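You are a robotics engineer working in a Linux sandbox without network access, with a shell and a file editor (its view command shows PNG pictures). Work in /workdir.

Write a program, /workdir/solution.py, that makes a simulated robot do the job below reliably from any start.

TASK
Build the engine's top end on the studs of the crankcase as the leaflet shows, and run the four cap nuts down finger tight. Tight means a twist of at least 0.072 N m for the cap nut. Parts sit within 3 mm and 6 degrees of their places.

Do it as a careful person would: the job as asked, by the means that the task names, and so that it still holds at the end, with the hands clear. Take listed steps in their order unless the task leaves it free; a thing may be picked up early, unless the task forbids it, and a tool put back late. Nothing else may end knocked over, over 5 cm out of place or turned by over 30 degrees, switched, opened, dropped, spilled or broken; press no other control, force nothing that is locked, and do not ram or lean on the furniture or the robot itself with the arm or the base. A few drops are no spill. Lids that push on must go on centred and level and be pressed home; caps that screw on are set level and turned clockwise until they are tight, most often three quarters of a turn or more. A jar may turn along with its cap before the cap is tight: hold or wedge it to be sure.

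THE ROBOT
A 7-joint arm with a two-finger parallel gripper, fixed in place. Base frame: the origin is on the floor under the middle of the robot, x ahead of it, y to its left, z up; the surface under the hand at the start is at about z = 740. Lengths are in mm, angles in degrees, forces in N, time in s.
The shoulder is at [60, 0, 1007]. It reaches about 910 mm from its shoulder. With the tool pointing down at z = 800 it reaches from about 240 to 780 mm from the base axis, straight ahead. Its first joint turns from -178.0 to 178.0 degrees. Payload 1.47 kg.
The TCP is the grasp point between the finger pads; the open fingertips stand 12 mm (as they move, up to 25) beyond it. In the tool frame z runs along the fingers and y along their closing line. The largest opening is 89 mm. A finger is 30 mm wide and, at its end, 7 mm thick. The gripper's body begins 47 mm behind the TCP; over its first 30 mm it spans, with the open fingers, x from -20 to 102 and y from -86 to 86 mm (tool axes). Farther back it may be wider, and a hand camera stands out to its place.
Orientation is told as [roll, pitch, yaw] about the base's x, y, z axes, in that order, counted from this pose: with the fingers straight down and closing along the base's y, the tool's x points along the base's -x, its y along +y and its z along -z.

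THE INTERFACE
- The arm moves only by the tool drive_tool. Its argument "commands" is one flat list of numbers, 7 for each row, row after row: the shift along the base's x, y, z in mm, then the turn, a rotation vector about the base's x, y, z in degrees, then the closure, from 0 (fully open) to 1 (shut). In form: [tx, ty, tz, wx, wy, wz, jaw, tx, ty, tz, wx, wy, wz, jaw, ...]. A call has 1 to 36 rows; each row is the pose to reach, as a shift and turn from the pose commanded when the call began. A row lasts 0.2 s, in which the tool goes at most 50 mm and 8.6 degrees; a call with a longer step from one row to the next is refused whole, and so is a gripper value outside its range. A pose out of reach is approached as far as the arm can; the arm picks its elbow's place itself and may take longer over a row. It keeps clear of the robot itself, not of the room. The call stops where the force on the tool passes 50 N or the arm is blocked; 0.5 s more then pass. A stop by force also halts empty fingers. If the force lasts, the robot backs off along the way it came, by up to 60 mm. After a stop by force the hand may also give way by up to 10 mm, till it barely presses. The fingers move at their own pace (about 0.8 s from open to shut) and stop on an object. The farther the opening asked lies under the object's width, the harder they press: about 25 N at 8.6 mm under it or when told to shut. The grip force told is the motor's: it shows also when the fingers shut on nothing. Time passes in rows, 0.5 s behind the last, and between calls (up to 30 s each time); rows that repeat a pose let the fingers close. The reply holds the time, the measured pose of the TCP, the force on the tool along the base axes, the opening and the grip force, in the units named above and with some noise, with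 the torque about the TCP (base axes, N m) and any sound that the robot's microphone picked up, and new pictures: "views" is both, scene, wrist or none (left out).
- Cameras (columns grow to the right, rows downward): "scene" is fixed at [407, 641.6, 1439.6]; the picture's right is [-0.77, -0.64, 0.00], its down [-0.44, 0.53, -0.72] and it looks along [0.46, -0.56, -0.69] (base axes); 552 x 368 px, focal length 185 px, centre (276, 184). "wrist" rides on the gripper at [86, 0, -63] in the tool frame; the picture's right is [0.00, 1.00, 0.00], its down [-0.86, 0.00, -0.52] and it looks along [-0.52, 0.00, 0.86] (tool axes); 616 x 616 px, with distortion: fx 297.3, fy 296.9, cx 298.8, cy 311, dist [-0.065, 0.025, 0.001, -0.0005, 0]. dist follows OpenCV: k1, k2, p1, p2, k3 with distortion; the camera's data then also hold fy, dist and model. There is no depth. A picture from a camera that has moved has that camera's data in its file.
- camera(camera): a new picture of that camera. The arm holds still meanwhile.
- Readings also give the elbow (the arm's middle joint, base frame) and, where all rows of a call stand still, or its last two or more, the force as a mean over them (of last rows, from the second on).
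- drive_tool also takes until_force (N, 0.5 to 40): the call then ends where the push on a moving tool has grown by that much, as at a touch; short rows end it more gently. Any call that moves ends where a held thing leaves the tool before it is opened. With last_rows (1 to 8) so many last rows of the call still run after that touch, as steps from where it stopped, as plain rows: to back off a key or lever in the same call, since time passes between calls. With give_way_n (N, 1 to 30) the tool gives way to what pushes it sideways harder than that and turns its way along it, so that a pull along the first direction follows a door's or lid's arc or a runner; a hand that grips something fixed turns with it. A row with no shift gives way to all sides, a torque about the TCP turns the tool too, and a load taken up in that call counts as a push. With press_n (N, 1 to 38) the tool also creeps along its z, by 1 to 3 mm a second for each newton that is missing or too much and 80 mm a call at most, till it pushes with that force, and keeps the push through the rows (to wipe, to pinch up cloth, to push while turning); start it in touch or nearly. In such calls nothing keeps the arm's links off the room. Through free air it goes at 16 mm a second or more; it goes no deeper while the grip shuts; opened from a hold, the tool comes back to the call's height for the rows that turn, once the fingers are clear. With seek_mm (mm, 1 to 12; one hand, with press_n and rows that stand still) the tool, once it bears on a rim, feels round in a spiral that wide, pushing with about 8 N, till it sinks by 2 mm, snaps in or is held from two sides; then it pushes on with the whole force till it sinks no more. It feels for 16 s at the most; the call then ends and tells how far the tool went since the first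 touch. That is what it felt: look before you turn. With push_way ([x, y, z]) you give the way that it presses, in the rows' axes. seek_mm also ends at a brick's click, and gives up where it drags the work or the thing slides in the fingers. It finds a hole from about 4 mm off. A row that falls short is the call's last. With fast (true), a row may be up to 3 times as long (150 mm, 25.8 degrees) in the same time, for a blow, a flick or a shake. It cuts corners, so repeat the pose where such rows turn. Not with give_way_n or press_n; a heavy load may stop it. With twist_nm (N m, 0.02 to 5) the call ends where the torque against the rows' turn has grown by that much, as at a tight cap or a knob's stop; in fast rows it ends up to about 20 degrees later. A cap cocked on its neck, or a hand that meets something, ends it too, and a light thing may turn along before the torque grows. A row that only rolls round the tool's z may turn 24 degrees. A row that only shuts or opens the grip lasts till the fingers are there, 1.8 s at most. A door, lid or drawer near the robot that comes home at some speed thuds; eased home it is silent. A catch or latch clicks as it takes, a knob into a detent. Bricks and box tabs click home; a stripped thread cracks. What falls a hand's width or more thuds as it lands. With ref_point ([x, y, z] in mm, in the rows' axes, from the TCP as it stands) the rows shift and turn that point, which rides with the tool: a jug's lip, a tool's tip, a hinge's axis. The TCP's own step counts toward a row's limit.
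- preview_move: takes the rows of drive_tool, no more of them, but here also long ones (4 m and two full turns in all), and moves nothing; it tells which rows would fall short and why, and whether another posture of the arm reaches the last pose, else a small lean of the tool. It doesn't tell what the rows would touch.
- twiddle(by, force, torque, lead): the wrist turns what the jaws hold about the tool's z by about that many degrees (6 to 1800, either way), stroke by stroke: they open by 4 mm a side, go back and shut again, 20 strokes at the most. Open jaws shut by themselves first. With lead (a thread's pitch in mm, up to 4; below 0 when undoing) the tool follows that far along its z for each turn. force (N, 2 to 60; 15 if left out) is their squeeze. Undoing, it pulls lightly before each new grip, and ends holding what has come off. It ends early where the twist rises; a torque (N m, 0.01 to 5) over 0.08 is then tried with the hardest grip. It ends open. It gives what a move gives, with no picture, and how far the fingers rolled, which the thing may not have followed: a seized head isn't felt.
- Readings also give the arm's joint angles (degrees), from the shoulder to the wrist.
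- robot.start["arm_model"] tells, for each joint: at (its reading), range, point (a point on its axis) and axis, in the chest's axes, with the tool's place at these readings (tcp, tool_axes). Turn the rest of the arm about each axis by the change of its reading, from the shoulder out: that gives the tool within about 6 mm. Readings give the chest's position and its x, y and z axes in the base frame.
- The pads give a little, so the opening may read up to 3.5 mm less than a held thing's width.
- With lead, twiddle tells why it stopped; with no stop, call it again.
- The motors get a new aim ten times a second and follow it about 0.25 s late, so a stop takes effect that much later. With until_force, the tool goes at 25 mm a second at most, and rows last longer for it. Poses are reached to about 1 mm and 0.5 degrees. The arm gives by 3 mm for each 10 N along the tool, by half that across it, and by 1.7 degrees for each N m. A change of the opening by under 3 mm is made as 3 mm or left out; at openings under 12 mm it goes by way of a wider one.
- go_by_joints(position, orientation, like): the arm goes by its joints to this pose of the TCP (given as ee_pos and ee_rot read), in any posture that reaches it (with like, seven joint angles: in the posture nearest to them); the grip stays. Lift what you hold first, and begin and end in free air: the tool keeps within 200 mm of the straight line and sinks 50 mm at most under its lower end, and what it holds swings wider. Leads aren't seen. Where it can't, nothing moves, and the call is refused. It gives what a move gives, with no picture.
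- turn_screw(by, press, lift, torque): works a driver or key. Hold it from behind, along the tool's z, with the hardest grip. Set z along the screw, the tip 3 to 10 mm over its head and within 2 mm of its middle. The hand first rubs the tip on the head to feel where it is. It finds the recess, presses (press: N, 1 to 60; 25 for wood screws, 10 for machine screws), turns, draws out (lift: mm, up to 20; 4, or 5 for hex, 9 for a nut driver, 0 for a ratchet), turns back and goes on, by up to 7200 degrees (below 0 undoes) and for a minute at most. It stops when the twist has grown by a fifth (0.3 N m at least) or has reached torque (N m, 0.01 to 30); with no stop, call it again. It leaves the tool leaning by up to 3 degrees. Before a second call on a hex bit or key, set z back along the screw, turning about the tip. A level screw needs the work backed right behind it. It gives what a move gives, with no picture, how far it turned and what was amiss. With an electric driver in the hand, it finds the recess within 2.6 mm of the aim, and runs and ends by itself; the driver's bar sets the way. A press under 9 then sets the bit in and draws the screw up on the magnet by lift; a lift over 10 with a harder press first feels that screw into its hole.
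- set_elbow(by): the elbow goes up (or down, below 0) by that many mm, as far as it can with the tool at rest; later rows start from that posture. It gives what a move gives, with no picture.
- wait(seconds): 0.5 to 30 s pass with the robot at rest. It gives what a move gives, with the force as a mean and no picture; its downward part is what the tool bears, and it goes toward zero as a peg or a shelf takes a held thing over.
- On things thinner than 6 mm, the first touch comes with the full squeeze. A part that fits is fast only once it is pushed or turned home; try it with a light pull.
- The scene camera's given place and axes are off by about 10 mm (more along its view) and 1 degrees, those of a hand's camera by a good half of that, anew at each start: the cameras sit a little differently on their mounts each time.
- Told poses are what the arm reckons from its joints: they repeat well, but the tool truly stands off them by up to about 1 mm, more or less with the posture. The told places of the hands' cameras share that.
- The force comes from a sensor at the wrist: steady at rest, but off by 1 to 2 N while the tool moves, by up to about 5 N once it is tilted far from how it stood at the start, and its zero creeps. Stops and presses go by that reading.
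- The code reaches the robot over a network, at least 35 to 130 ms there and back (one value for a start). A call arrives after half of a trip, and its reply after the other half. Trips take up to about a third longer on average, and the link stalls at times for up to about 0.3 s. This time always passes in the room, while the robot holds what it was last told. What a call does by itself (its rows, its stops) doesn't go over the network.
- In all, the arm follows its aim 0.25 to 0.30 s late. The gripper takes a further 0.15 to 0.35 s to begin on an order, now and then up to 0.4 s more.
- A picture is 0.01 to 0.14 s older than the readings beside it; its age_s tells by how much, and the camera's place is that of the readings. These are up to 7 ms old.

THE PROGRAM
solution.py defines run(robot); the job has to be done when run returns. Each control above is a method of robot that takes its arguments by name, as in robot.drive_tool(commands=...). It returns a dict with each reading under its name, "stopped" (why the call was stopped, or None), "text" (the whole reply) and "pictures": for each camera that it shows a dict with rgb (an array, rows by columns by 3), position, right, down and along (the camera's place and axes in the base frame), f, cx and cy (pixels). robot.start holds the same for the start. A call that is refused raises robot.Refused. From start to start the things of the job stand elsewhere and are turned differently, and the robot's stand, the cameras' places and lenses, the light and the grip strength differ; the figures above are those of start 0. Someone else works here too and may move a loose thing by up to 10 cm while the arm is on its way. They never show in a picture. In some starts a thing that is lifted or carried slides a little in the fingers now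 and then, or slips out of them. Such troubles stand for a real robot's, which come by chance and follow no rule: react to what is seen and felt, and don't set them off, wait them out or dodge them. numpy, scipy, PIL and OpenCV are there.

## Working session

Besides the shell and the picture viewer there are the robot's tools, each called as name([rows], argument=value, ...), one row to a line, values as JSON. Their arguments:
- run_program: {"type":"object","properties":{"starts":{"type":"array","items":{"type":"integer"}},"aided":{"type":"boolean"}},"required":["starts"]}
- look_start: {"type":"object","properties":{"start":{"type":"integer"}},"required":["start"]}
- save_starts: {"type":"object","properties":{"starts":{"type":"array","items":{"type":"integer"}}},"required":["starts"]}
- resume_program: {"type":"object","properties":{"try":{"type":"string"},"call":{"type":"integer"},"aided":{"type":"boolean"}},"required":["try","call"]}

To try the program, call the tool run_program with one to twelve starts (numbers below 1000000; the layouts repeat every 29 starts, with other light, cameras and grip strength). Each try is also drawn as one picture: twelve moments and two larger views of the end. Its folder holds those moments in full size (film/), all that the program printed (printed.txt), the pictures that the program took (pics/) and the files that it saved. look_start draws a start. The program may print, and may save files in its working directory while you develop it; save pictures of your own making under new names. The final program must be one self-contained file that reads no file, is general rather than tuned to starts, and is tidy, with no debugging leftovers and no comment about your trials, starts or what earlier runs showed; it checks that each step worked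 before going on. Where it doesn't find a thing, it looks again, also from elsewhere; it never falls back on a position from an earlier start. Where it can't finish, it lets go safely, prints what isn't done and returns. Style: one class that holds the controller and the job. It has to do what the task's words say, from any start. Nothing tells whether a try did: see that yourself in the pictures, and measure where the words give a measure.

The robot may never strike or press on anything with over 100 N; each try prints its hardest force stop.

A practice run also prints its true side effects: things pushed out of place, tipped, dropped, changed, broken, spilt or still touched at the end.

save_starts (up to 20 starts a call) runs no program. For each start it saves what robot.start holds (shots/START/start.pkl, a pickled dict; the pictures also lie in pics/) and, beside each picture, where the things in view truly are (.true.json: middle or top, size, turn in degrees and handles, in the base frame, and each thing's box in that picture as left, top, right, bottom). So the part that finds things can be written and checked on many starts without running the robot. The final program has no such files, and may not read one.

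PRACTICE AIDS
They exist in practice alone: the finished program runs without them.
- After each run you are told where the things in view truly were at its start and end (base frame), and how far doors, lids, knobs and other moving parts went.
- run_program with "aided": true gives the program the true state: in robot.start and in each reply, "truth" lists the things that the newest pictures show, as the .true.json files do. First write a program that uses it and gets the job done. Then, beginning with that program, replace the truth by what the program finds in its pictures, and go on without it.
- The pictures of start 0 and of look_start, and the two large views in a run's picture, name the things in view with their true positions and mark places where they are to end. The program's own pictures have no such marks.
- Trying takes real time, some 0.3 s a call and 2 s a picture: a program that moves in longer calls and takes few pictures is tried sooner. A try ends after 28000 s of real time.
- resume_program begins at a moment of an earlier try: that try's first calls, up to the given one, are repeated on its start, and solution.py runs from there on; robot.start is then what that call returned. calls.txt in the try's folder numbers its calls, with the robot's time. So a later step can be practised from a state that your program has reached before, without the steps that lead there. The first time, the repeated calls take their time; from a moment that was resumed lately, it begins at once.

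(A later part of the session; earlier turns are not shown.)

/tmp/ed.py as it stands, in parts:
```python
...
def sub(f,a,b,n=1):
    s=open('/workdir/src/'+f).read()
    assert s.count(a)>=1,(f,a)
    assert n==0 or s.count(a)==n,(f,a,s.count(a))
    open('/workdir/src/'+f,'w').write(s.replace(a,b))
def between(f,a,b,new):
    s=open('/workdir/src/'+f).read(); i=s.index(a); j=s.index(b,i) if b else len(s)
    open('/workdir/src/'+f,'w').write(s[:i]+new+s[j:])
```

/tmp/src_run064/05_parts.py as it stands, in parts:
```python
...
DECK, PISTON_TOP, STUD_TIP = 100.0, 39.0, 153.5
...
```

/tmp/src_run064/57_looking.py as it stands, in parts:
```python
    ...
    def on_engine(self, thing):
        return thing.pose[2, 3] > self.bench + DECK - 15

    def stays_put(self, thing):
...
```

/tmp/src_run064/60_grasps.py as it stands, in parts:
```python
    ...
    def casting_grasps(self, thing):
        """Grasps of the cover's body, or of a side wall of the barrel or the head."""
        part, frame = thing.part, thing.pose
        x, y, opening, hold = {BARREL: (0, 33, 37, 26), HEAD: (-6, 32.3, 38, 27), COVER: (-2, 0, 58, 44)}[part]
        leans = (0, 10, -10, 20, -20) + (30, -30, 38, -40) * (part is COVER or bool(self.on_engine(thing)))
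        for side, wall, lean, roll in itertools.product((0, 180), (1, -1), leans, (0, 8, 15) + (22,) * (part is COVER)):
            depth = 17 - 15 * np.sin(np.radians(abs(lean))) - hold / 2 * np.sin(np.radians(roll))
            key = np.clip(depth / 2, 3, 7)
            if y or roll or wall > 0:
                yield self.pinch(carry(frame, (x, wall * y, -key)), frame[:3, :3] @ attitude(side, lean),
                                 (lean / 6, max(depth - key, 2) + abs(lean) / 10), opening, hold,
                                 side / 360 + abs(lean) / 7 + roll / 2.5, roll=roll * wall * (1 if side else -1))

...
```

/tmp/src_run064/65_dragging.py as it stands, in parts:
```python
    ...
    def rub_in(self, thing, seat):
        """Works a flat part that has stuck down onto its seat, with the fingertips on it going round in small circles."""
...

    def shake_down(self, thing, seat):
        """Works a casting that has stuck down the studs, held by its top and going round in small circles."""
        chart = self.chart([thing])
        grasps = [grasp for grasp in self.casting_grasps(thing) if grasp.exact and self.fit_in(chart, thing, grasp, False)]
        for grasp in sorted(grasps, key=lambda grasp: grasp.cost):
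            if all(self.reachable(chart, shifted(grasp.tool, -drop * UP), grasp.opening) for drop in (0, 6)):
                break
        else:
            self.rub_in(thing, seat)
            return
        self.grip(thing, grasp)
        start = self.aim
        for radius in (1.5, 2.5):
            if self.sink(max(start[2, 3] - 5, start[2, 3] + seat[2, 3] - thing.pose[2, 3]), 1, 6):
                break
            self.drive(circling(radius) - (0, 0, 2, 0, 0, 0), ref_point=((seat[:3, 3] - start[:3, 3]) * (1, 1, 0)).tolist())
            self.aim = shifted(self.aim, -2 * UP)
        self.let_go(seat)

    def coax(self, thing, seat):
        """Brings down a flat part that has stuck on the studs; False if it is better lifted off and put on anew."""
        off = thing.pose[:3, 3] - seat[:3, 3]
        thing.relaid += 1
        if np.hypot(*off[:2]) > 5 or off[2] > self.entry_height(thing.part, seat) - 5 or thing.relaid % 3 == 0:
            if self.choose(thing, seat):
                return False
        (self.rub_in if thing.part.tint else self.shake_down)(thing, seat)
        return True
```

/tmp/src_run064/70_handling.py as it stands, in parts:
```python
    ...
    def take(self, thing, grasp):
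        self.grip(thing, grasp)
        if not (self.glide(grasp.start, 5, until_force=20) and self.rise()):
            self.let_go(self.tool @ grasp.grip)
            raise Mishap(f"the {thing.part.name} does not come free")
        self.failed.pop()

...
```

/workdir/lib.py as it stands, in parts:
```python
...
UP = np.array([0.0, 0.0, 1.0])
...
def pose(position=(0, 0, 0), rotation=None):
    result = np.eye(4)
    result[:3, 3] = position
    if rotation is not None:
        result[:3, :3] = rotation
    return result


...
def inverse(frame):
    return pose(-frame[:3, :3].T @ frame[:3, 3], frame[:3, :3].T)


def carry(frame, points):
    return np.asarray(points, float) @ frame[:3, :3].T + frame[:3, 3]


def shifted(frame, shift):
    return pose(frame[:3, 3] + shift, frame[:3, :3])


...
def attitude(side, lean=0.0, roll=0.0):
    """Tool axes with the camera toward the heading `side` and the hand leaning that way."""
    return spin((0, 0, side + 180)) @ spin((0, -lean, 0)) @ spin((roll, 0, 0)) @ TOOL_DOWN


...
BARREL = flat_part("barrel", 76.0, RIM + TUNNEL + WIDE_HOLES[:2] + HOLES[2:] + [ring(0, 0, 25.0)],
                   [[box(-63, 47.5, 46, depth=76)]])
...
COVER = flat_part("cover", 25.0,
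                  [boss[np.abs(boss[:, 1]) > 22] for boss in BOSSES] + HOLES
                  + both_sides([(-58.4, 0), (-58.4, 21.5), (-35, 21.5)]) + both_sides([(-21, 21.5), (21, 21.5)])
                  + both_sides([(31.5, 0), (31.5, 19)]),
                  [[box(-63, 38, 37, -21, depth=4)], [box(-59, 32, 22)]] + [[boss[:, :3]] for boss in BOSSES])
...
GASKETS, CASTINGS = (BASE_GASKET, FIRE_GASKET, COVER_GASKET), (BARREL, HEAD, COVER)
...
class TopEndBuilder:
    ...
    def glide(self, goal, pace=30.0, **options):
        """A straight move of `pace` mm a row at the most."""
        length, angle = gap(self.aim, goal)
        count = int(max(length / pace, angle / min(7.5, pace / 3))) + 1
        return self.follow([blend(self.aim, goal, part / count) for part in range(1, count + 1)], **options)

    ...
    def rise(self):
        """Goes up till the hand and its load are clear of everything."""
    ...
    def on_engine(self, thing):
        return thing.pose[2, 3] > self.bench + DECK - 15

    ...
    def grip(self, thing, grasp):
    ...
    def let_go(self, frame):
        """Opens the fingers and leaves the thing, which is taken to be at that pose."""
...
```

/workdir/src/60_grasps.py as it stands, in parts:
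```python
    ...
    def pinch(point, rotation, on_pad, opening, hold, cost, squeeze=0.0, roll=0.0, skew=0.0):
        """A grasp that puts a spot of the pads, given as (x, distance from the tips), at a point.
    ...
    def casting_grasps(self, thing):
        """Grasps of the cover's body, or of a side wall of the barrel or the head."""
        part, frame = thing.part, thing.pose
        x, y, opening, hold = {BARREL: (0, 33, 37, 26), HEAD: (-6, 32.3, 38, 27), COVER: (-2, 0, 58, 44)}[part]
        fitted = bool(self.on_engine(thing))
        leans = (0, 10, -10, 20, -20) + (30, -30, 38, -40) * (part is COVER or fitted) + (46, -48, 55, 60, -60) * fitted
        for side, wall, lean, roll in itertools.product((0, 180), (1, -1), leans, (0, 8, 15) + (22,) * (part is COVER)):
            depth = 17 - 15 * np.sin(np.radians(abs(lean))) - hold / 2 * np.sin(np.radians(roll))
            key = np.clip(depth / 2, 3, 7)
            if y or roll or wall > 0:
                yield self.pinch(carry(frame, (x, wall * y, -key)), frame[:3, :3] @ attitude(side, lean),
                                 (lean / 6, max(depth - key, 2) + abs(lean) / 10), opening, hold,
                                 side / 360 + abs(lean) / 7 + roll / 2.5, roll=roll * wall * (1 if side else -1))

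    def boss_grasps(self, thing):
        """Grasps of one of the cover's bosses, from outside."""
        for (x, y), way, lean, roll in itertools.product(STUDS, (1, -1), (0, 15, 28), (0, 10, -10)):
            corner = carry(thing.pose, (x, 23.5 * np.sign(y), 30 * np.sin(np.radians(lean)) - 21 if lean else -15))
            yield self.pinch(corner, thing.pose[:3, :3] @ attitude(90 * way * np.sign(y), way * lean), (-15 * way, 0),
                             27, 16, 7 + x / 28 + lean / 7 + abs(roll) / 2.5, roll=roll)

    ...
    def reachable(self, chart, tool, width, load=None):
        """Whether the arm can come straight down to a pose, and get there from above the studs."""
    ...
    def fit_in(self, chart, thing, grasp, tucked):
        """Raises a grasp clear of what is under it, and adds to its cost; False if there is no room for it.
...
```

```bash
cd /workdir && cat > /tmp/e1.py <<'EOF'
import sys; sys.path.insert(0,'/tmp')
from ed import *
sub('60_grasps.py','''        fitted = bool(self.on_engine(thing))
        leans = (0, 10, -10, 20, -20) + (30, -30, 38, -40) * (part is COVER or fitted) + (46, -48, 55, 60, -60) * fitted
''','''        leans = (0, 10, -10, 20, -20) + (30, -30, 38, -40) * (part is COVER or bool(self.on_engine(thing)))
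''')
sub('60_grasps.py','''    def boss_grasps(self, thing):''','''    def slanted_grasps(self, barrel):
        """Grasps of the barrel's wall from low between the studs; they are too weak to carry it by."""
        for side, wall, lean in itertools.product((0, 180), (1, -1), (60, -60, 57, 63)):
            yield self.pinch(carry(barrel.pose, (0, wall * 33.5, -3)), barrel.pose[:3, :3] @ attitude(side, lean),
                             (10 * np.sign(lean), 12), 37, 24, 0)

    def boss_grasps(self, thing):''')
between('65_dragging.py','''    def shake_down(self, thing, seat):''','''        self.grip(thing, grasp)
        start = self.aim''','''    def on_the_spot(self, thing, grasps):
        """The best of some grasps for working a part where it is, or None."""
        chart = self.chart([thing])
        fitting = [grasp for grasp in grasps if grasp.exact and self.fit_in(chart, thing, grasp, False)]
        return next((grasp for grasp in sorted(fitting, key=lambda grasp: grasp.cost) if all(
            self.reachable(chart, shifted(grasp.tool, -drop * UP), grasp.opening) for drop in (0, 6))), None)

    def unwedge(self, barrel, seat, grasp):
        """Lifts the barrel off its dowels and lets it slide down the studs again."""
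        self.grip(barrel, grasp)
        self.glide(shifted(self.aim, (seat[2, 3] + 22 - barrel.pose[2, 3]) * UP), 2, until_force=22)
        self.let_go(seat)

    def shake_down(self, thing, seat, grasp):
        """Works a casting that has stuck down the studs, held by its top and going round in small circles."""
''')
sub('65_dragging.py','''        (self.rub_in if thing.part.tint else self.shake_down)(thing, seat)
''','''        if thing.part in CASTINGS and (grasp := self.on_the_spot(thing, self.casting_grasps(thing))):
            self.shake_down(thing, seat, grasp)
        elif thing.part is BARREL and thing.relaid % 2 and (grasp := self.on_the_spot(thing, self.slanted_grasps(thing))):
            self.unwedge(thing, seat, grasp)
        else:
            self.rub_in(thing, seat)
''')
EOF
cat /tmp/ed.py; python3 /tmp/e1.py; sed -n '/def on_the_spot/,$p' src/65_dragging.py; cat runs/064_start283/log.txt | sed -n '/== head/,/== camshaft/p' | head -120
```

```text
import re
def sub(f,a,b,n=1):
    s=open('/workdir/src/'+f).read()
    assert s.count(a)>=1,(f,a)
    assert n==0 or s.count(a)==n,(f,a,s.count(a))
    open('/workdir/src/'+f,'w').write(s.replace(a,b))
def between(f,a,b,new):
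    s=open('/workdir/src/'+f).read(); i=s.index(a); j=s.index(b,i) if b else len(s)
    open('/workdir/src/'+f,'w').write(s[:i]+new+s[j:])
    def on_the_spot(self, thing, grasps):
        """The best of some grasps for working a part where it is, or None."""
        chart = self.chart([thing])
        fitting = [grasp for grasp in grasps if grasp.exact and self.fit_in(chart, thing, grasp, False)]
        return next((grasp for grasp in sorted(fitting, key=lambda grasp: grasp.cost) if all(
            self.reachable(chart, shifted(grasp.tool, -drop * UP), grasp.opening) for drop in (0, 6))), None)

    def unwedge(self, barrel, seat, grasp):
        """Lifts the barrel off its dowels and lets it slide down the studs again."""
        self.grip(barrel, grasp)
        self.glide(shifted(self.aim, (seat[2, 3] + 22 - barrel.pose[2, 3]) * UP), 2, until_force=22)
        self.let_go(seat)

    def shake_down(self, thing, seat, grasp):
        """Works a casting that has stuck down the studs, held by its top and going round in small circles."""
        self.grip(thing, grasp)
        start = self.aim
        for radius in (1.5, 2.5):
            if self.sink(max(start[2, 3] - 5, start[2, 3] + seat[2, 3] - thing.pose[2, 3]), 1, 6):
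                break
            self.drive(circling(radius) - (0, 0, 2, 0, 0, 0), ref_point=((seat[:3, 3] - start[:3, 3]) * (1, 1, 0)).tolist())
            self.aim = shifted(self.aim, -2 * UP)
        self.let_go(seat)

    def coax(self, thing, seat):
        """Brings down a flat part that has stuck on the studs; False if it is better lifted off and put on anew."""
        off = thing.pose[:3, 3] - seat[:3, 3]
        thing.relaid += 1
        if np.hypot(*off[:2]) > 5 or off[2] > self.entry_height(thing.part, seat) - 5 or thing.relaid % 3 == 0:
            if self.choose(thing, seat):
                return False
        if thing.part in CASTINGS and (grasp := self.on_the_spot(thing, self.casting_grasps(thing))):
            self.shake_down(thing, seat, grasp)
        elif thing.part is BARREL and thing.relaid % 2 and (grasp := self.on_the_spot(thing, self.slanted_grasps(thing))):
            self.unwedge(thing, seat, grasp)
        else:
            self.rub_in(thing, seat)
        return True
 836 == head #439 real 1023
 847   locate head [315, -6, 52] r560 moved 0.2 
 847   take head lean 0 roll 0 open 38 cost 0.5 seat 
 860   confirm 0.96 [-0.3 -0.2  0.3] 
      #461 drive z925.6 F[-0.1, -0.1, -0.2] w0.0 stopped in row 3: the held thing left the tool; the commanded pose is now the measured one {"joints allow a turn about the tool's z of": [110.0, -280.0], 'stopped in row 3': 'the held thing left the tool; the commanded pose is now the measured one'}
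the head has left the fingers; trying again
 918   TOPPLED head 0.923 [-0.   0.3  0.9] 
 918 stock bk0.94 rk0.78 cr0.87 hd0.92 ct0.95 ct0.64 ct0.91 ct0.89 ct0.86 ct0.88
 953   TOPPLED head 0.905 [0.  0.3 0.9] 
 953   locate head [345, 49, 64] r622 moved 0.4 
 953   take head lean -0 roll -19 open 38 cost 0.5 seat TUCKED
 967   confirm 0.98 [-0.1 -0.3 -0. ] 
the head does not come free; trying again
1048 stock hd0.92 bk0.98 rk0.80 cr0.83 ct0.94 ct0.58 ct0.90 ct0.89 ct0.88 ct0.88
1048   take head lean 0 roll -19 open 38 cost 0.5 seat TUCKED
the fingers did not get the head; trying again
1136   TOPPLED head 0.921 [0.  0.3 0.9] 
1136 stock bk0.97 rk0.76 cr0.88 hd0.92 ct0.94 ct0.57 ct0.90 ct0.89 ct0.90 ct0.88
1171   TOPPLED head 0.912 [0.  0.3 0.9] 
1171   locate head [337, 51, 65] r622 moved 0.7 
1171   take head lean -0 roll -20 open 38 cost 0.5 seat TUCKED
1185   confirm 0.97 [-0.2 -0.   0.3] 
the head does not come free; trying again
1263 stock hd0.92 bk0.97 rk0.65 cr0.94 ct0.93 ct0.53 ct0.91 ct0.89 ct0.90 ct0.89
1263   take head lean 0 roll -19 open 38 cost 0.5 seat TUCKED
the fingers did not get the head; trying again
1356   TOPPLED head 0.923 [0.  0.3 1. ] 
1356 stock bk0.91 rk0.80 cr0.92 hd0.92 ct0.94 ct0.60 ct0.90 ct0.90 ct0.90 ct0.87
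1392   TOPPLED head 0.909 [0.  0.3 1. ] 
1392   locate head [345, 47, 63] r621 moved 0.3 
1392   take head lean -0 roll -17 open 38 cost 4.5 seat TUCKED
1408   confirm 0.96 [-0.2 -0.3  0.1] 
the head does not come free; trying again
1469 stock hd0.92 bk0.98 rk0.84 cr0.88 ct0.94 ct0.55 ct0.90 ct0.87 ct0.90 ct0.87
1469   take head lean -0 roll -18 open 38 cost 4.5 seat TUCKED
the fingers did not get the head; trying again
1562   TOPPLED head 0.923 [0.  0.3 0.9] 
1562 stock bk0.96 rk0.71 cr0.89 hd0.92 ct0.94 ct0.58 ct0.90 ct0.89 ct0.90 ct0.64
1597   TOPPLED head 0.920 [0.  0.3 0.9] 
1597   locate head [331, 56, 64] r625 moved 0.4 
1597   take head lean -0 roll -19 open 38 cost 0.5 seat TUCKED
1610   confirm 0.97 [-0.2 -0.3  0.2] 
      #814 drive z846.9 F[-0.6, -0.4, -0.8] w0.0 stopped in row 7: the held thing left the tool; the commanded pose is now the measured one {"joints allow a turn about the tool's z of": [200.0, -210.0], 'stopped in row 7': 'the held thing left the tool; the commanded pose is now the measured one'}
the head has left the fingers; trying again
1679   TOPPLED head 0.928 [-0.   0.3  0.9] 
1679 stock bk0.98 rk0.86 cr0.91 hd0.93 ct0.93 ct0.63 ct0.90 ct0.89 ct0.88 ct0.82
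1718   TOPPLED head 0.918 [0.  0.3 0.9] 
1718   locate head [327, 61, 64] r628 moved 0.7 
1718   take head lean -0 roll -19 open 38 cost 0.5 seat TUCKED
1733   confirm 0.98 [-0.3 -0.1 -0.1] 
the head does not come free; trying again
1799 stock hd0.93 bk0.96 rk0.74 cr0.97 ct0.94 ct0.90 ct0.90 ct0.87 ct0.86
1827 stock hd0.93 bk0.94 rk0.73 cr0.96 ct0.94 ct0.55 ct0.90 ct0.90 ct0.88 ct0.87
1827   take head lean -0 roll -18 open 38 cost 0.5 seat TUCKED
the fingers did not get the head; trying again
1926 stock bk0.96 rk0.77 hd0.53 cr0.93 ct0.92 ct0.52 ct0.89 ct0.89 ct0.89 ct0.88
1975   TOPPLED head 0.914 [0.  0.3 1. ] 
1975   locate head [339, 58, 63] r629 moved 9.4 
1975   take head lean 10 roll -16 open 38 cost 1.9 seat TUCKED
1988   confirm 0.95 [-0.2 -0.1  0. ] 
2001   held w26.8
2008   inspect [-0.3 -0.2  2.5] [-0.4 -0.2  0. ] 
      #998 drive z971.8 F[-0.1, 0.3, -7.9] w26.8 stopped in row 6: the force on the tool changed by as much as was asked; the commanded pose now lies on the row's line, as far along as the tool got {"joints allow a turn about the tool's z of": [80.0, -270.0], 'stopped in row 6': "the force on the tool changed by as much as was asked; the commanded pose now lies on the row's line, as far along as the tool got"}
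2023   lowered to +5.3 [-0.1  0.3 -7.9]
2035   fitted 0.89 [-0.  -0.1  0.1] tilt 0.2
2035   examined True 
2035 == camshaft #1007 real 2088
```

```bash
cd /workdir && grep -n -E '^(5[0-9][0-9]) ' runs/064_start283/moves.txt | awk -F"'q'" '{print}' | sed -n '1,60p' | cut -c1-230
```

```text
539:500 drive_tool 2 {} t 963.0 [614.7, 284.6, 926.2] [-19.3, 0.0, -176.4] F [-0.5, -0.3, -0.2] w 38.0 0.1 q [34.0, 28.2, -15.9, 89.4, 29.9, 61.1, 2.4]
540:501 drive_tool 2 {} t 964.2 [614.9, 284.7, 876.0] [-19.3, 0.0, -176.3] F [-0.7, -0.4, -0.2] w 38.0 0.0 q [33.3, 31.4, -14.4, 92.6, 32.0, 55.2, -0.6]
541:502 drive_tool 1 {'until_force': 7} t 965.8 [614.7, 284.7, 851.7] [-19.3, 0.1, -176.4] F [-0.3, -0.3, 0.0] w 38.0 0.1 q [32.9, 33.2, -13.5, 93.7, 33.1, 52.3, -2.1]
542:503 drive_tool 1 {} t 966.5 [614.3, 284.8, 851.4] [-19.3, 0.0, -176.4] F [-0.3, -0.31, -0.08] w 38.0 0.0 q [32.9, 33.2, -13.6, 93.8, 33.1, 52.3, -2.0]
543:504 drive_tool 1 {'views': 'wrist'} t 967.3 [614.4, 284.8, 851.5] [-19.3, 0.0, -176.4] F [-0.31, -0.29, -0.11] w 38.0 0.1 q [32.9, 33.2, -13.6, 93.8, 33.1, 52.3, -2.0]
544:505 drive_tool 7 {'until_force': 6} t 969.4 [614.4, 295.6, 819.8] [-19.2, 0.0, -176.4] F [-0.3, -1.1, 2.1] w 38.0 0.5 q [34.3, 36.9, -13.9, 93.4, 35.7, 49.4, -3.5]
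545:506 drive_tool 1 {} t 970.1 [614.4, 295.6, 819.8] [-19.2, 0.1, -176.4] F [0.26, -1.04, 2.25] w 38.0 0.1 q [34.4, 36.9, -13.9, 93.4, 35.7, 49.4, -3.4]
546:507 drive_tool 1 {} t 970.9 [614.4, 295.6, 819.7] [-19.1, 0.1, -176.4] F [-0.1, -2.1, 4.8] w 38.0 0.7 q [34.4, 36.9, -14.0, 93.5, 35.6, 49.3, -3.4]
547:508 drive_tool 1 {} t 971.7 [614.6, 295.5, 819.6] [-19.3, -0.2, -176.5] F [-1.8, -3.6, 7.2] w 38.3 0.4 q [34.2, 37.1, -13.9, 93.1, 35.8, 49.7, -3.3]
548:509 drive_tool 1 {} t 972.5 [614.5, 294.4, 819.0] [-19.4, 0.1, -176.3] F [-1.8, -5.2, 8.9] w 38.9 1.2 q [34.1, 36.9, -13.8, 93.5, 35.9, 49.3, -3.8]
549:510 drive_tool 1 {} t 973.9 [614.0, 296.3, 820.6] [-19.6, 0.2, -176.3] F [-1.25, -3.61, 9.38] w 26.8 28.2 q [34.2, 36.8, -13.7, 93.6, 36.0, 49.1, -3.8]
550:511 drive_tool 2 {} t 974.9 [614.0, 296.3, 820.6] [-19.6, 0.3, -176.3] F [-1.14, -2.72, 9.98] w 26.8 28.0 q [34.2, 36.7, -13.6, 93.6, 36.1, 49.1, -3.8]
551:512 drive_tool 7 {'until_force': 20} t 976.8 [611.8, 288.2, 846.0] [-19.5, -0.1, -176.1] F [-0.4, -0.3, -7.6] w 26.8 28.0 q [33.9, 33.6, -14.3, 94.2, 34.3, 51.9, -2.9]
552:513 drive_tool 1 {} t 978.0 [612.0, 288.3, 846.5] [-19.5, 0.0, -176.1] F [-0.46, -0.4, -2.69] w 36.7 0.0 q [33.9, 33.6, -14.3, 94.1, 34.3, 51.9, -2.9]
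553:514 drive_tool 2 {} t 979.0 [611.7, 288.1, 845.8] [-19.5, -0.1, -176.1] F [-0.36, -0.4, -0.17] w 36.7 0.0 q [33.9, 33.7, -14.3, 94.1, 34.3, 51.9, -2.9]
554:515 drive_tool 4 {} t 980.4 [612.4, 287.6, 871.4] [-19.5, -0.1, -176.1] F [-0.5, -0.5, -0.5] w 36.7 0.1 q [34.0, 31.6, -14.8, 93.1, 32.8, 54.7, -1.2]
555:516 drive_tool 1 {} t 981.2 [612.3, 287.8, 895.3] [-19.5, -0.1, -176.2] F [-0.3, -0.2, -0.5] w 36.7 0.0 q [34.0, 29.9, -15.2, 91.8, 31.5, 57.3, 0.5]
556:517 drive_tool 6 {} t 983.2 [612.1, 287.8, 1044.8] [-19.4, -0.1, -176.2] F [-0.4, -0.2, -0.4] w 36.7 0.0 q [32.2, 25.1, -15.7, 74.8, 26.1, 77.3, 9.4]
557:518 drive_tool 22 {} t 988.2 [92.6, 551.1, 1041.0] [0.2, 11.3, -158.0] F [-0.3, -0.3, 0.0] w 36.7 0.1 q [86.7, 11.0, 4.7, 92.7, -12.0, 72.8, 72.5]
558:519 drive_tool 1 {} t 989.1 [91.9, 551.1, 1015.6] [0.0, 11.2, -158.0] F [-0.3, -0.4, -0.4] w 36.7 0.0 q [86.4, 11.1, 4.9, 96.7, -12.3, 68.6, 73.3]
559:520 drive_tool 1 {'views': 'wrist'} t 989.9 [92.9, 551.2, 1015.6] [0.0, 11.2, -158.0] F [-0.38, -0.33, -0.15] w 36.7 0.0 q [86.3, 11.1, 4.9, 96.8, -12.3, 68.5, 73.2]
560:521 drive_tool 22 {} t 995.0 [129.4, 645.5, 1033.2] [0.5, -0.9, -13.8] F [-0.4, -0.4, 0.2] w 36.7 0.1 q [74.4, 42.1, 20.9, 47.7, -14.8, 91.8, -76.5]
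561:522 drive_tool 6 {} t 996.9 [134.8, 657.1, 1027.4] [0.2, 1.4, 26.8] F [-0.3, -0.5, -0.3] w 36.7 0.1 q [74.9, 51.3, 25.9, 32.8, -18.8, 98.9, -117.9]
562:523 drive_tool 1 {} t 998.5 [136.4, 668.2, 1003.6] [0.1, 1.4, 26.8] F [-0.4, -0.3, -0.5] w 36.7 0.1 q [75.7, 54.6, 25.4, 30.9, -19.3, 97.4, -118.1]
563:524 drive_tool 1 {'views': 'wrist'} t 1000.0 [136.0, 668.9, 1001.3] [0.1, 1.4, 26.8] F [-0.43, -0.24, -0.3] w 36.7 0.1 q [76.1, 55.4, 25.2, 29.6, -19.4, 97.8, -118.3]
564:525 drive_tool 1 {} t 1001.9 [134.2, 656.1, 1025.5] [0.0, 1.4, 26.8] F [-0.3, -0.5, -0.3] w 36.7 0.0 q [74.4, 50.4, 26.1, 34.9, -18.7, 97.9, -117.6]
565:526 drive_tool 22 {} t 1007.7 [281.8, 627.0, 1019.3] [13.7, 7.9, -122.3] F [-0.3, -0.3, -0.3] w 36.7 0.1 q [76.2, 39.3, -0.5, 54.8, -15.3, 83.0, 20.6]
566:527 drive_tool 9 {} t 1010.0 [352.0, 594.3, 1021.4] [0.2, 21.3, 174.3] F [-0.4, -0.1, -0.3] w 36.7 0.1 q [80.4, 35.7, -15.6, 63.1, -11.7, 76.5, 76.0]
567:528 drive_tool 1 {'views': 'wrist'} t 1010.8 [351.8, 594.4, 1021.4] [0.2, 21.3, 174.5] F [-0.44, -0.09, -0.3] w 36.7 0.0 q [80.4, 35.7, -15.6, 63.1, -11.8, 76.5, 75.8]
568:529 drive_tool 1 {} t 1011.9 [351.5, 594.2, 1046.6] [0.2, 21.3, 174.5] F [-0.6, -0.1, 0.1] w 36.7 0.2 q [79.9, 36.5, -15.4, 57.8, -11.5, 80.8, 74.6]
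569:530 drive_tool 22 {} t 1016.9 [166.4, 422.5, 1048.5] [-1.9, 20.0, -40.6] F [-0.5, 0.2, -0.4] w 36.7 0.1 q [63.9, -12.6, 2.0, 119.6, 21.4, 70.5, -80.7]
570:531 drive_tool 1 {} t 1017.7 [157.3, 413.4, 1045.6] [-0.3, 21.3, -34.1] F [-0.6, 0.3, -0.1] w 36.7 0.2 q [68.2, -14.5, -1.9, 122.1, 21.9, 70.1, -86.7]
571:532 drive_tool 1 {} t 1018.5 [157.8, 413.7, 1021.0] [-0.1, 21.4, -34.1] F [-0.6, 0.0, -0.4] w 36.7 0.1 q [68.1, -14.0, -1.6, 125.6, 22.7, 66.2, -88.3]
572:533 drive_tool 1 {'views': 'wrist'} t 1019.3 [157.5, 413.5, 1020.8] [-0.1, 21.3, -34.1] F [-0.66, -0.09, -0.27] w 36.7 0.1 q [68.1, -14.0, -1.6, 125.6, 22.6, 66.1, -88.2]
573:534 drive_tool 22 {} t 1024.4 [272.2, 302.0, 1015.6] [5.0, 15.4, -177.3] F [-0.2, -0.2, 0.0] w 36.7 0.1 q [38.0, -26.5, 22.3, 134.7, -6.4, 65.7, 58.9]
574:535 drive_tool 3 {} t 1025.6 [287.8, 288.5, 1020.9] [-0.3, 21.5, 162.2] F [-0.4, -0.4, -0.2] w 36.7 0.0 q [32.2, -29.2, 26.6, 136.3, -8.8, 64.3, 77.7]
575:536 go_by_joints 0 {'position': [287.570037190133, 288.9415866043713, 1020.8160595564393], 'orientation': [0.0, 21.200000000000003, 162.5864974396756], 'like': [63.90223070352546, -25.26779842104518, -0.005329892687507712, 135
576:537 drive_tool 1 {'views': 'wrist'} t 1027.8 [287.3, 289.3, 1021.3] [-0.2, 21.1, 162.5] F [-0.42, -0.18, -0.2] w 36.7 0.0 q [64.5, -25.3, -0.5, 135.1, -22.7, 68.4, 89.7]
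577:538 drive_tool 22 {} t 1033.0 [463.7, 479.6, 1020.8] [0.1, 21.4, -60.6] F [-0.6, -0.3, 0.0] w 36.7 0.1 q [50.2, 26.1, -10.3, 77.0, 26.5, 74.4, -84.9]
578:539 drive_tool 1 {'views': 'wrist'} t 1033.7 [463.4, 479.4, 1020.6] [0.0, 21.4, -60.8] F [-0.46, -0.2, -0.31] w 36.7 0.1 q [50.2, 25.9, -10.4, 77.2, 26.5, 74.2, -84.8]
579:540 drive_tool 22 {} t 1039.0 [585.3, 356.3, 1018.5] [2.3, 19.2, 151.2] F [-0.5, 0.2, -0.4] w 36.7 0.1 q [72.3, 35.7, -47.6, 73.8, 7.9, 72.8, 59.8]
580:541 drive_tool 1 {} t 1039.8 [590.5, 351.0, 1020.6] [-0.2, 21.2, 143.7] F [-0.2, -0.2, -0.3] w 36.7 0.0 q [73.6, 36.0, -49.6, 74.6, 7.4, 71.7, 66.6]
581:542 go_by_joints 0 {'position': [590.8214109054745, 350.9474826330874, 1020.816059556439], 'orientation': [0.0, 21.200000000000003, 143.93670319997057], 'like': [40.6081473482624, 28.00897773865809, -0.011738466115680761, 73.8
582:543 drive_tool 1 {'views': 'wrist'} t 1042.4 [590.8, 350.6, 1020.5] [0.0, 21.1, 144.0] F [-0.17, 0.13, -0.2] w 36.7 0.1 q [40.7, 28.0, -0.1, 73.7, -21.3, 74.2, 81.7]
583:544 drive_tool 21 {} t 1047.3 [401.5, 176.5, 1020.9] [0.1, 21.4, -83.7] F [-0.5, -0.2, -0.3] w 36.7 0.0 q [22.4, -22.3, -5.8, 132.9, 20.6, 66.5, -87.1]
584:545 drive_tool 1 {'views': 'wrist'} t 1048.1 [401.8, 176.4, 1020.8] [0.0, 21.4, -83.8] F [-0.38, -0.16, -0.25] w 36.7 0.1 q [22.4, -22.2, -5.7, 132.8, 20.6, 66.6, -87.0]
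585:546 drive_tool 1 {} t 1060.3 [401.8, 176.4, 1020.8] [0.0, 21.4, -83.9] F [-0.41, -0.17, -0.27] w 36.7 0.0 q [22.4, -22.2, -5.7, 132.8, 20.6, 66.6, -87.0]
586:547 drive_tool 2 {} t 1061.3 [401.7, 176.4, 1020.8] [0.0, 21.4, -83.9] F [-0.39, -0.15, -0.31] w 36.7 0.1 q [22.4, -22.2, -5.7, 132.8, 20.6, 66.6, -87.0]
587:548 drive_tool 14 {} t 1064.8 [612.3, 277.3, 1029.1] [-19.3, -0.2, -176.2] F [-0.5, -0.3, -0.2] w 36.7 0.1 q [22.4, 23.7, -3.1, 78.5, 20.7, 73.6, 10.7]
588:549 drive_tool 5 {} t 1066.4 [612.4, 276.6, 904.4] [-19.3, -0.2, -176.1] F [-0.3, 0.1, -0.2] w 36.7 0.0 q [22.1, 27.7, -1.6, 92.6, 23.3, 56.3, 4.4]
589:550 drive_tool 1 {'until_force': 7} t 1068.0 [611.7, 276.4, 878.3] [-19.3, -0.2, -176.1] F [-0.2, 0.1, -0.5] w 36.7 0.1 q [22.0, 29.4, -1.1, 94.4, 24.1, 53.0, 3.1]
590:551 drive_tool 1 {} t 1068.8 [612.1, 276.4, 878.8] [-19.3, -0.1, -176.1] F [-0.34, 0.0, -0.36] w 36.7 0.2 q [22.0, 29.4, -1.2, 94.4, 24.0, 53.0, 3.1]
591:552 drive_tool 7 {'until_force': 6} t 1070.8 [611.3, 288.5, 845.9] [-19.3, -0.2, -176.1] F [-0.3, -0.4, -0.4] w 36.7 0.0 q [22.6, 32.7, -0.3, 94.8, 24.8, 49.1, 2.7]
592:553 drive_tool 1 {} t 1071.5 [611.5, 288.2, 846.3] [-19.3, -0.1, -176.1] F [-0.39, -0.16, -0.3] w 36.7 0.0 q [22.6, 32.7, -0.3, 94.8, 24.8, 49.1, 2.7]
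593:554 drive_tool 1 {} t 1072.7 [611.5, 288.3, 846.3] [-19.3, -0.1, -176.1] F [-0.4, -0.16, -0.32] w 0.0 22.3 q [22.6, 32.7, -0.3, 94.8, 24.8, 49.1, 2.7]
594:555 drive_tool 2 {} t 1073.7 [611.5, 288.3, 846.3] [-19.3, -0.1, -176.1] F [-0.42, -0.16, -0.3] w 0.0 22.3 q [22.6, 32.7, -0.3, 94.8, 24.8, 49.1, 2.7]
595:556 drive_tool 1 {} t 1075.1 [611.5, 288.2, 846.3] [-19.3, -0.1, -176.1] F [-0.43, -0.16, -0.31] w 38.0 0.1 q [22.6, 32.7, -0.3, 94.8, 24.8, 49.1, 2.7]
596:557 drive_tool 2 {} t 1076.1 [611.5, 288.2, 846.3] [-19.3, -0.1, -176.1] F [-0.41, -0.15, -0.31] w 38.0 0.0 q [22.6, 32.7, -0.3, 94.8, 24.8, 49.1, 2.7]
597:558 drive_tool 4 {} t 1077.5 [611.6, 288.4, 871.5] [-19.2, -0.1, -176.2] F [-0.4, -0.2, -0.5] w 38.0 0.0 q [22.7, 30.6, -0.6, 93.8, 23.9, 51.9, 4.1]
598:559 drive_tool 1 {} t 1078.3 [611.1, 287.9, 895.3] [-19.2, -0.2, -176.2] F [-0.4, 0.0, -0.9] w 38.0 0.1 q [22.7, 28.9, -0.9, 92.4, 23.1, 54.9, 5.4]
```

```bash
cd /workdir && cat > /tmp/e2.py <<'EOF'
import sys; sys.path.insert(0,'/tmp')
from ed import *
sub('70_handling.py','''        if not (self.glide(grasp.start, 5, until_force=20) and self.rise()):
            self.let_go(self.tool @ grasp.grip)
''','''        self.glide(grasp.start, 5, until_force=20)
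        if self.reply["stopped"] or not self.rise():
            self.let_go(thing.pose)
''')
sub('57_looking.py','''        return thing.pose[2, 3] > self.bench + DECK - 15
''','''        x, y, z = carry(inverse(self.area), thing.pose[:3, 3])
        return z > DECK - 15 and np.hypot(x, y) < 130
''')
EOF
python3 /tmp/e2.py; cat src/05_parts.py | sed -n 1,75p; grep -v '#[0-9]* \(drive\|twidd\)' runs/064_start278/log.txt | head -90 | cut -c1-200
```

```text
def stroke(vertices, z=0.0):
    """Points and tangents along a line of (x, y) vertices."""
    vertices = np.c_[vertices, np.full(len(vertices), z)]
    pieces = []
    for start, end in zip(vertices, vertices[1:]):
        count = int(np.linalg.norm(end - start) / 2.5) + 1
        parts = (np.arange(count)[:, None] + 0.5) / count
        pieces.append(np.c_[start + parts * (end - start), np.tile(unit(end - start), (count, 1))])
    return np.vstack(pieces)


def ring(x, y, radius, z=0.0):
    angles = np.linspace(0, 2 * np.pi, int(2 * radius) + 12, endpoint=False)
    cos, sin, zero = np.cos(angles), np.sin(angles), np.zeros_like(angles)
    return np.c_[x + radius * cos, y + radius * sin, z + zero, -sin, cos, zero]


def both_sides(vertices, z=0.0):
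    return [stroke(np.multiply(vertices, (1, side)), z) for side in (1, -1)]


def window(left, right, half):
    return both_sides([(left, 0), (left, half - 2), (left + 2, half), (right - 2, half), (right, half - 2), (right, 0)])


def box(left, right, half, top=0.0, y=0.0, depth=0.0):
    return corners((left, y - half, top - depth), (right, y + half, top))


def prism_of(lines, top, bottom):
    outline = cv2.convexHull(np.float32(np.vstack(lines)[:, :2]))
    return np.array([(x, y, z) for x, y in cv2.approxPolyDP(outline, 0.7, True)[:, 0] for z in (top, bottom)])


def flat_part(name, height, lines, solids, tint=None):
    """A part known by the lines of its top face. A solid is a convex outline followed by its openings."""
    return Record(name=name, height=height, lines=np.vstack(lines), solids=solids, tint=tint, profile=None, least=0.5)


def turned_part(name, least, profile, rims):
    """A part known by its (z, radius) profile and the rims that show; its origin is on its axis."""
    profile = np.array(profile, float)
    cloud = np.vstack([ring(0, 0, radius, z) for z, radius in profile])[:, :3]
    return Record(name=name, height=profile[-1, 0], lines=np.vstack([ring(0, 0, radius, z) for z, radius in rims]),
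                  solids=[[cloud]], tint=None, profile=profile, least=least)


def gasket(name, height, openings, lines, tint):
    outlines = [np.vstack(outline)[:, :3] for outline in [RIM] + openings]
    return flat_part(name, height, RIM + WIDE_HOLES + sum(openings, lines), [outlines], tint)


DECK, PISTON_TOP, STUD_TIP = 100.0, 39.0, 153.5
STUDS = np.array([(28.0, 27.0), (-28.0, -27.0), (28.0, -27.0), (-28.0, 27.0)])
RIM = both_sides([(-63.1, 0), (-62.1, 23.8), (-58.2, 27.2), (-50.5, 28.1), (-43.4, 31), (-34.4, 36.3), (-15, 37.1),
                  (15, 37.1), (34.5, 35.9), (37.3, 32.4), (38.3, 0)])
RIM_BAND = np.vstack(RIM)[:, :3] * (0.94, 0.91, 1) - (0.7, 0, 0)
TUNNEL = window(-55.7, -42.2, 20.6)
WIDE_HOLES = [ring(x, y, 5.1) for x, y in STUDS]
HOLES = [ring(x, y, 3.5) for x, y in STUDS]
BOSSES = [ring(x, y, 8.0) for x, y in STUDS]
RAILS = (-135, -89, -23, 23, 89, 135)

BASE_GASKET = gasket("base gasket", 1.0, [TUNNEL, [ring(0, 0, 28.2)]], [], (-0.35, 0.3))
FIRE_GASKET = gasket("fire ring gasket", 1.5, [TUNNEL, [ring(0, 0, 25.2)]], [ring(0, 0, 28.5)], (0.07, 0.05))
COVER_GASKET = gasket("cover gasket", 1.0, [window(-55.7, 28, 18.6)], [], (0.72, 0.75))
BARREL = flat_part("barrel", 76.0, RIM + TUNNEL + WIDE_HOLES[:2] + HOLES[2:] + [ring(0, 0, 25.0)],
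                   [[box(-63, 47.5, 46, depth=76)]])
HEAD = flat_part("head", 52.0,
                 RIM + HOLES + both_sides([(-56, 0), (-56, 16.7), (-54, 18.7), (-38, 18.7), (-38, 13)])
                 + both_sides([(-28, 13), (-28, 18.7), (16, 18.7), (16, 13)]) + both_sides([(27.7, 0), (27.7, 16)]),
                 [[box(-63, 47.5, 46, depth=52), box(-27, 15, 18.7)], [box(-27, 15, 18.7, -19.5)]])
COVER = flat_part("cover", 25.0,
                  [boss[np.abs(boss[:, 1]) > 22] for boss in BOSSES] + HOLES
  97 cal 3366
  97 stock bk0.98 rk0.75 bl0.77 hd0.95 cr0.93 bt0.83 ft0.84 ct0.89 ct0.49 ct0.91 ct0.88 ct0.87 ct0.78 dl0.70 dl0.65 dl0.64 dl0.63
  97 engine [622.3 197.3 840. ] -44.85
  97 shut in cover [214, 157, 24] r818
 142   locate cover [214, 157, 25] r818 moved 0.4 
 142   DRAG cover [214, 157, 25] r818 [-88.6 -15.6   0. ] [ 0.  -0.4]
 169   rubbed [201.  115.7 -51.9] -> [152.5  44.6 -52.8] [ 3.8 -0.1  8.7]
 184   locate cover [175, 86, 25] r737 moved 6.6 
 184 == dowel #67 real 361
 221   locate dowel [-162, -35, 0] r500 moved 1.0 
 221   take dowel lean -0 roll 0 open 23 cost 5.9 seat 
 234   confirm 0.63 [-0.2  0.3 -0.1] 
 244   held w10.1
 251   inspect [0. 0. 0.] [0. 0. 0.] 
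 262   lowered to -0.7 [-0.1  0.1  0.2]
 278   fitted 1.07 [ 0.  0. -1.] tilt 0.0
 278   examined True 
 278 == dowel #108 real 457
 291   locate dowel [118, 4, 0] r637 moved 0.7 
 291   take dowel lean -40 roll 0 open 23 cost 4.1 seat 
 307   confirm 0.80 [0.3 0.5 0.1] 
 320   held w10.1
 328   inspect [0. 0. 0.] [0. 0. 0.] 
 343   lowered to -0.3 [-0.3  0.1 -0.5]
 369   fitted 0.95 [ 0.  0. -1.] tilt 0.0
 369   examined True 
 369 == base gasket #155 real 549
 378   locate base gasket [-243, -125, 13] r405 moved 0.4 
 385   locate cap nut [-220, -152, 13] r378 moved 0.4 
 385   take cap nut lean -0 roll 0 open 26 cost 7.0 PARK 
 397   confirm 0.84 [0.  0.2 0. ] 
 407   held w12.0
 427   parked cap nut [-152, -56, 0] r480
 435   locate base gasket [-243, -125, 13] r405 moved 0.1 
 435   take base gasket lean 35 roll -0 open 84 cost 3.6 seat 
 447   confirm 0.73 [-0.1  0.2  0.4] 
 458   held w73.9
 464   inspect [0. 0. 0.] [0. 0. 0.] 
 479   lowered to -0.4 [ 0.  -0.2  0.2]
 498   fitted 0.64 [-0.1  0.1 -0.4] tilt 0.3
 498   examined True 
 498 == barrel #232 real 671
 509   locate barrel [308, -131, 76] r669 moved 0.8 
 509   take barrel lean -0 roll 1 open 37 cost 3.5 seat 
 520   confirm 0.91 [-0.2  0.   0.2] 
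 530   held w25.5
 539   inspect [-0.4 -0.1  1.5] [0.  1.7 0.4] 
 554   lowered to -0.3 [ 0.2  0.1 -7.7]
 567   fitted 0.84 [0.5 0.1 0.2] tilt 0.7
 567   examined True 
 567 == dowel #275 real 733
 584   locate dowel [186, -134, 0] r574 moved 0.8 
 584   take dowel lean -0 roll 0 open 23 cost 1.1 seat 
 605   confirm 0.72 [-0.4  0.4 -0.2] 
 616   held w10.1
 623   inspect [0. 0. 0.] [0. 0. 0.] 
 634   lowered to -0.0 [-0.2 -0.2  0. ]
 650   fitted 0.81 [0. 0. 0.] tilt 0.0
 650   examined True 
 650 == dowel #316 real 808
 667   locate dowel [32, 127, 0] r707 moved 0.1 
 667   take dowel lean 36 roll 0 open 23 cost 4.5 seat 
 684   confirm 0.68 [ 0.2 -0.2 -0.3] 
something is in the fingers' way to the dowel; trying again
 732 stock bk0.95 rk0.76 hd0.94 cr0.91 ft0.89 ct0.91 ct0.43 ct0.91 ct0.88 ct0.86 ct0.76 dl0.67
 768   locate dowel [31, 127, 0] r707 moved 0.6 
 768   take dowel lean -40 roll 0 open 23 cost 5.1 seat 
 788   confirm 0.71 [ 0.1  1.1 -0.1] 
something is in the fingers' way to the dowel; trying again
 856 stock bk0.90 rk0.73 hd0.95 cr0.90 ft0.85 ct0.87 ct0.48 ct0.91 ct0.85 ct0.87 ct0.83 dl0.73
 888   locate dowel [31, 127, 0] r707 moved 0.3 
 888   take dowel lean -60 roll 0 open 23 cost 5.8 seat 
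 907   confirm 0.62 [-0.3  0.5 -0.1] 
something is in the fingers' way to the dowel; trying again
 961 stock bk0.97 rk0.80 hd0.94 cr0.96 ft0.88 ct0.89 ct0.52 ct0.91 ct0.89 ct0.87 ct0.82 dl0.67
1000   locate dowel [32, 128, 0] r708 moved 0.8 
1000   take dowel lean 36 roll 0 open 23 cost 8.5 seat 
1017   confirm 0.59 [ 0.5 -0.9 -0.3] 
something is in the fingers' way to the dowel; trying again
1087 stock bk0.91 rk0.69 hd0.89 cr0.86 ft0.82 ct0.88 ct0.61 ct0.89 ct0.87 ct0.88 ct0.84 dl0.72
1118   locate dowel [32, 128, 0] r708 moved 0.5 
1118   take dowel lean -40 roll 0 open 23 cost 8.8 seat 
1139   confirm 0.78 [-0.1  0.4 -0.1] 
something is in the fingers' way to the dowel; trying again
1214 stock bk0.96 rk0.70 hd0.94 cr0.92 ft0.86 ct0.91 ct0.48 ct0.90 ct0.88 ct0.86 ct0.79 dl0.66
1246   locate dowel [31, 128, 0] r707 moved 0.5 
1246   take dowel lean -60 roll 0 open 23 cost 9.8 seat 
1265   confirm 0.81 [-0.2  0.1 -0.2] 
something is in the fingers' way to the dowel; trying again
1320 stock bk0.98 rk0.79 hd0.92 cr0.82 ft0.78 ct0.89 ct0.65 ct0.91 ct0.89 ct0.87 ct0.87 dl0.63
```

```bash
cd /workdir && grep -v '#[0-9]* \(twidd\)' runs/064_start278/log.txt | sed -n '/ 650 == dowel/,/== fire/p' | cut -c1-150 | grep -v stock; grep -A3 -B3 -E '^(33[0-9]|34[0-2]) ' runs/064_start278/moves.txt | grep -E '^[0-9]+ ' | cut -c1-200
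```

```text
 650 == dowel #316 real 808
 667   locate dowel [32, 127, 0] r707 moved 0.1 
 667   take dowel lean 36 roll 0 open 23 cost 4.5 seat 
 684   confirm 0.68 [ 0.2 -0.2 -0.3] 
      #336 drive z782.9 F[0.1, 0.8, 0.2] w22.4 stopped in row 5: the force on the tool changed by as much as was asked; the commanded pose now lies on
something is in the fingers' way to the dowel; trying again
 768   locate dowel [31, 127, 0] r707 moved 0.6 
 768   take dowel lean -40 roll 0 open 23 cost 5.1 seat 
 788   confirm 0.71 [ 0.1  1.1 -0.1] 
      #379 drive z785.1 F[2.7, 2.6, -0.5] w22.4 stopped in row 5: the force on the tool changed by as much as was asked; the commanded pose now lies o
something is in the fingers' way to the dowel; trying again
 888   locate dowel [31, 127, 0] r707 moved 0.3 
 888   take dowel lean -60 roll 0 open 23 cost 5.8 seat 
 907   confirm 0.62 [-0.3  0.5 -0.1] 
      #426 drive z775.0 F[-0.5, -0.6, 0.9] w22.7 stopped in row 6: the force on the tool changed by as much as was asked; the commanded pose now lies 
something is in the fingers' way to the dowel; trying again
1000   locate dowel [32, 128, 0] r708 moved 0.8 
1000   take dowel lean 36 roll 0 open 23 cost 8.5 seat 
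1017   confirm 0.59 [ 0.5 -0.9 -0.3] 
      #467 drive z781.1 F[2.8, 2.9, -0.4] w22.1 stopped in row 6: the force on the tool changed by as much as was asked; the commanded pose now lies o
something is in the fingers' way to the dowel; trying again
1118   locate dowel [32, 128, 0] r708 moved 0.5 
1118   take dowel lean -40 roll 0 open 23 cost 8.8 seat 
1139   confirm 0.78 [-0.1  0.4 -0.1] 
      #512 drive z784.1 F[3.7, 2.6, -0.2] w22.1 stopped in row 6: the force on the tool changed by as much as was asked; the commanded pose now lies o
something is in the fingers' way to the dowel; trying again
1246   locate dowel [31, 128, 0] r707 moved 0.5 
1246   take dowel lean -60 roll 0 open 23 cost 9.8 seat 
1265   confirm 0.81 [-0.2  0.1 -0.2] 
      #561 drive z774.9 F[-0.1, -0.7, 1.3] w22.7 stopped in row 6: the force on the tool changed by as much as was asked; the commanded pose now lies 
something is in the fingers' way to the dowel; trying again
1353   locate dowel [32, 128, 0] r708 moved 0.5 
1353   take dowel lean 30 roll 10 open 19 cost 14.9 PARK 
1370   confirm 0.68 [ 0.1 -0.4 -0.4] 
1380   held w10.1
1406   parked dowel [-104, -136, 14] r414
1420   locate dowel [-103, -137, 12] r413 moved 2.5 
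1420   take dowel lean -0 roll 0 open 23 cost 0.7 seat 
1434   confirm 0.81 [ 0.3 -0.1 -0.3] 
1444   held w10.1
1449   inspect [0. 0. 0.] [0. 0. 0.] 
1459   lowered to -0.6 [ 0.4 -1.2  0.4]
1472   fitted 0.93 [ 0.  0. -1.] tilt 0.0
1472   examined True 
1472 == fire ring gasket #655 real 1591
327 drive_tool 2 {} t 672.0 [705.7, 269.0, 926.5] [-0.1, 1.1, -74.9] F [-0.6, -0.8, -0.4] w 22.7 0.1 q [16.3, 59.4, 18.7, 34.5, -14.9, 87.4, -78.4]
328 drive_tool 6 {} t 674.0 [720.3, 251.2, 920.3] [0.2, -35.9, -60.2] F [-0.2, -0.1, 0.1] w 22.7 0.1 q [30.2, 55.7, 4.4, 47.3, -39.9, 81.5, -79.5]
329 drive_tool 1 {} t 674.9 [720.3, 251.7, 896.6] [0.0, -36.0, -60.1] F [-0.1, -0.4, 0.8] w 22.7 0.1 q [30.1, 56.4, 4.2, 49.6, -40.3, 79.2, -77.8]
330 drive_tool 4 {'until_force': 7} t 679.5 [719.6, 251.5, 795.0] [-0.2, -35.9, -60.0] F [-0.2, -0.3, 0.1] w 22.7 0.0 q [29.8, 62.9, 3.2, 53.8, -41.7, 70.3, -71.6]
331 drive_tool 1 {} t 680.4 [719.5, 251.6, 795.4] [-0.1, -35.9, -60.0] F [-0.15, -0.32, 0.13] w 22.7 0.0 q [29.8, 62.9, 3.2, 53.9, -41.7, 70.3, -71.6]
332 drive_tool 1 {} t 681.3 [720.8, 251.4, 795.4] [-0.2, -35.9, -60.0] F [-0.3, -0.2, 0.5] w 22.7 0.1 q [29.7, 63.3, 3.2, 53.1, -41.6, 70.6, -71.9]
333 drive_tool 1 {} t 682.2 [720.3, 250.7, 794.9] [-0.1, -35.9, -60.0] F [-0.3, -0.3, 0.5] w 22.7 0.0 q [29.7, 63.0, 3.2, 53.7, -41.7, 70.3, -71.7]
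334 drive_tool 1 {} t 683.0 [720.0, 250.9, 794.8] [-0.2, -35.9, -60.0] F [-0.3, -0.3, 0.3] w 22.7 0.0 q [29.7, 63.0, 3.2, 53.8, -41.7, 70.3, -71.7]
335 drive_tool 1 {'views': 'wrist'} t 683.9 [720.0, 250.9, 794.9] [-0.2, -35.9, -60.0] F [-0.29, -0.14, 0.27] w 22.7 0.0 q [29.7, 63.0, 3.2, 53.8, -41.7, 70.3, -71.7]
336 drive_tool 6 {'until_force': 6} t 685.6 [720.5, 252.4, 782.9] [-0.4, -35.9, -60.0] F [0.1, 0.8, 0.2] w 22.4 0.0 q [29.9, 64.9, 3.1, 52.1, -41.6, 70.3, -71.5]
337 drive_tool 4 {} t 687.1 [719.8, 252.2, 809.6] [-0.1, -35.9, -59.9] F [-0.2, -0.1, 0.3] w 22.7 0.0 q [29.9, 61.8, 3.3, 53.6, -41.4, 71.4, -72.5]
338 drive_tool 3 {} t 688.4 [719.2, 251.7, 882.8] [0.2, -36.2, -60.1] F [-0.1, -0.4, -0.1] w 22.7 0.1 q [30.3, 56.4, 3.5, 51.9, -40.4, 77.1, -76.4]
339 drive_tool 5 {} t 691.1 [708.8, 247.5, 1007.6] [0.2, -36.2, -60.1] F [-0.4, -0.2, 0.1] w 22.7 0.0 q [31.9, 53.0, 3.1, 38.6, -38.6, 90.9, -85.9]
340 drive_tool 13 {} t 695.1 [399.1, 428.7, 1009.5] [0.4, 1.0, -120.2] F [-0.3, -0.2, 0.2] w 22.7 0.0 q [39.4, 13.1, 14.1, 94.3, -3.7, 72.0, -5.6]
341 drive_tool 1 {'views': 'wrist'} t 696.0 [399.1, 428.6, 1009.1] [0.4, 1.0, -120.2] F [-0.25, -0.1, 0.24] w 22.7 0.0 q [39.4, 13.1, 14.1, 94.3, -3.7, 72.0, -5.6]
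342 drive_tool 1 {} t 697.0 [398.4, 427.8, 1033.4] [0.4, 0.9, -120.2] F [-0.1, -0.4, 0.3] w 22.7 0.1 q [39.3, 12.7, 14.2, 90.8, -3.5, 75.9, -5.8]
343 drive_tool 13 {} t 700.3 [546.5, 497.7, 1032.2] [0.5, 21.0, 156.9] F [-0.4, -0.3, 0.4] w 22.7 0.0 q [54.3, 50.6, -4.6, 35.0, -16.8, 89.2, 74.2]
344 drive_tool 1 {'views': 'wrist'} t 701.2 [545.7, 498.3, 1031.6] [0.5, 20.9, 156.9] F [-0.14, -0.13, 0.2] w 22.7 0.2 q [54.3, 50.6, -4.5, 35.1, -16.8, 89.2, 74.3]
345 drive_tool 16 {} t 705.2 [652.3, 393.4, 1032.0] [0.8, 20.9, -106.9] F [0.0, -0.2, 0.8] w 22.7 0.0 q [16.5, 39.1, 22.7, 59.5, -1.4, 66.9, -40.1]
```

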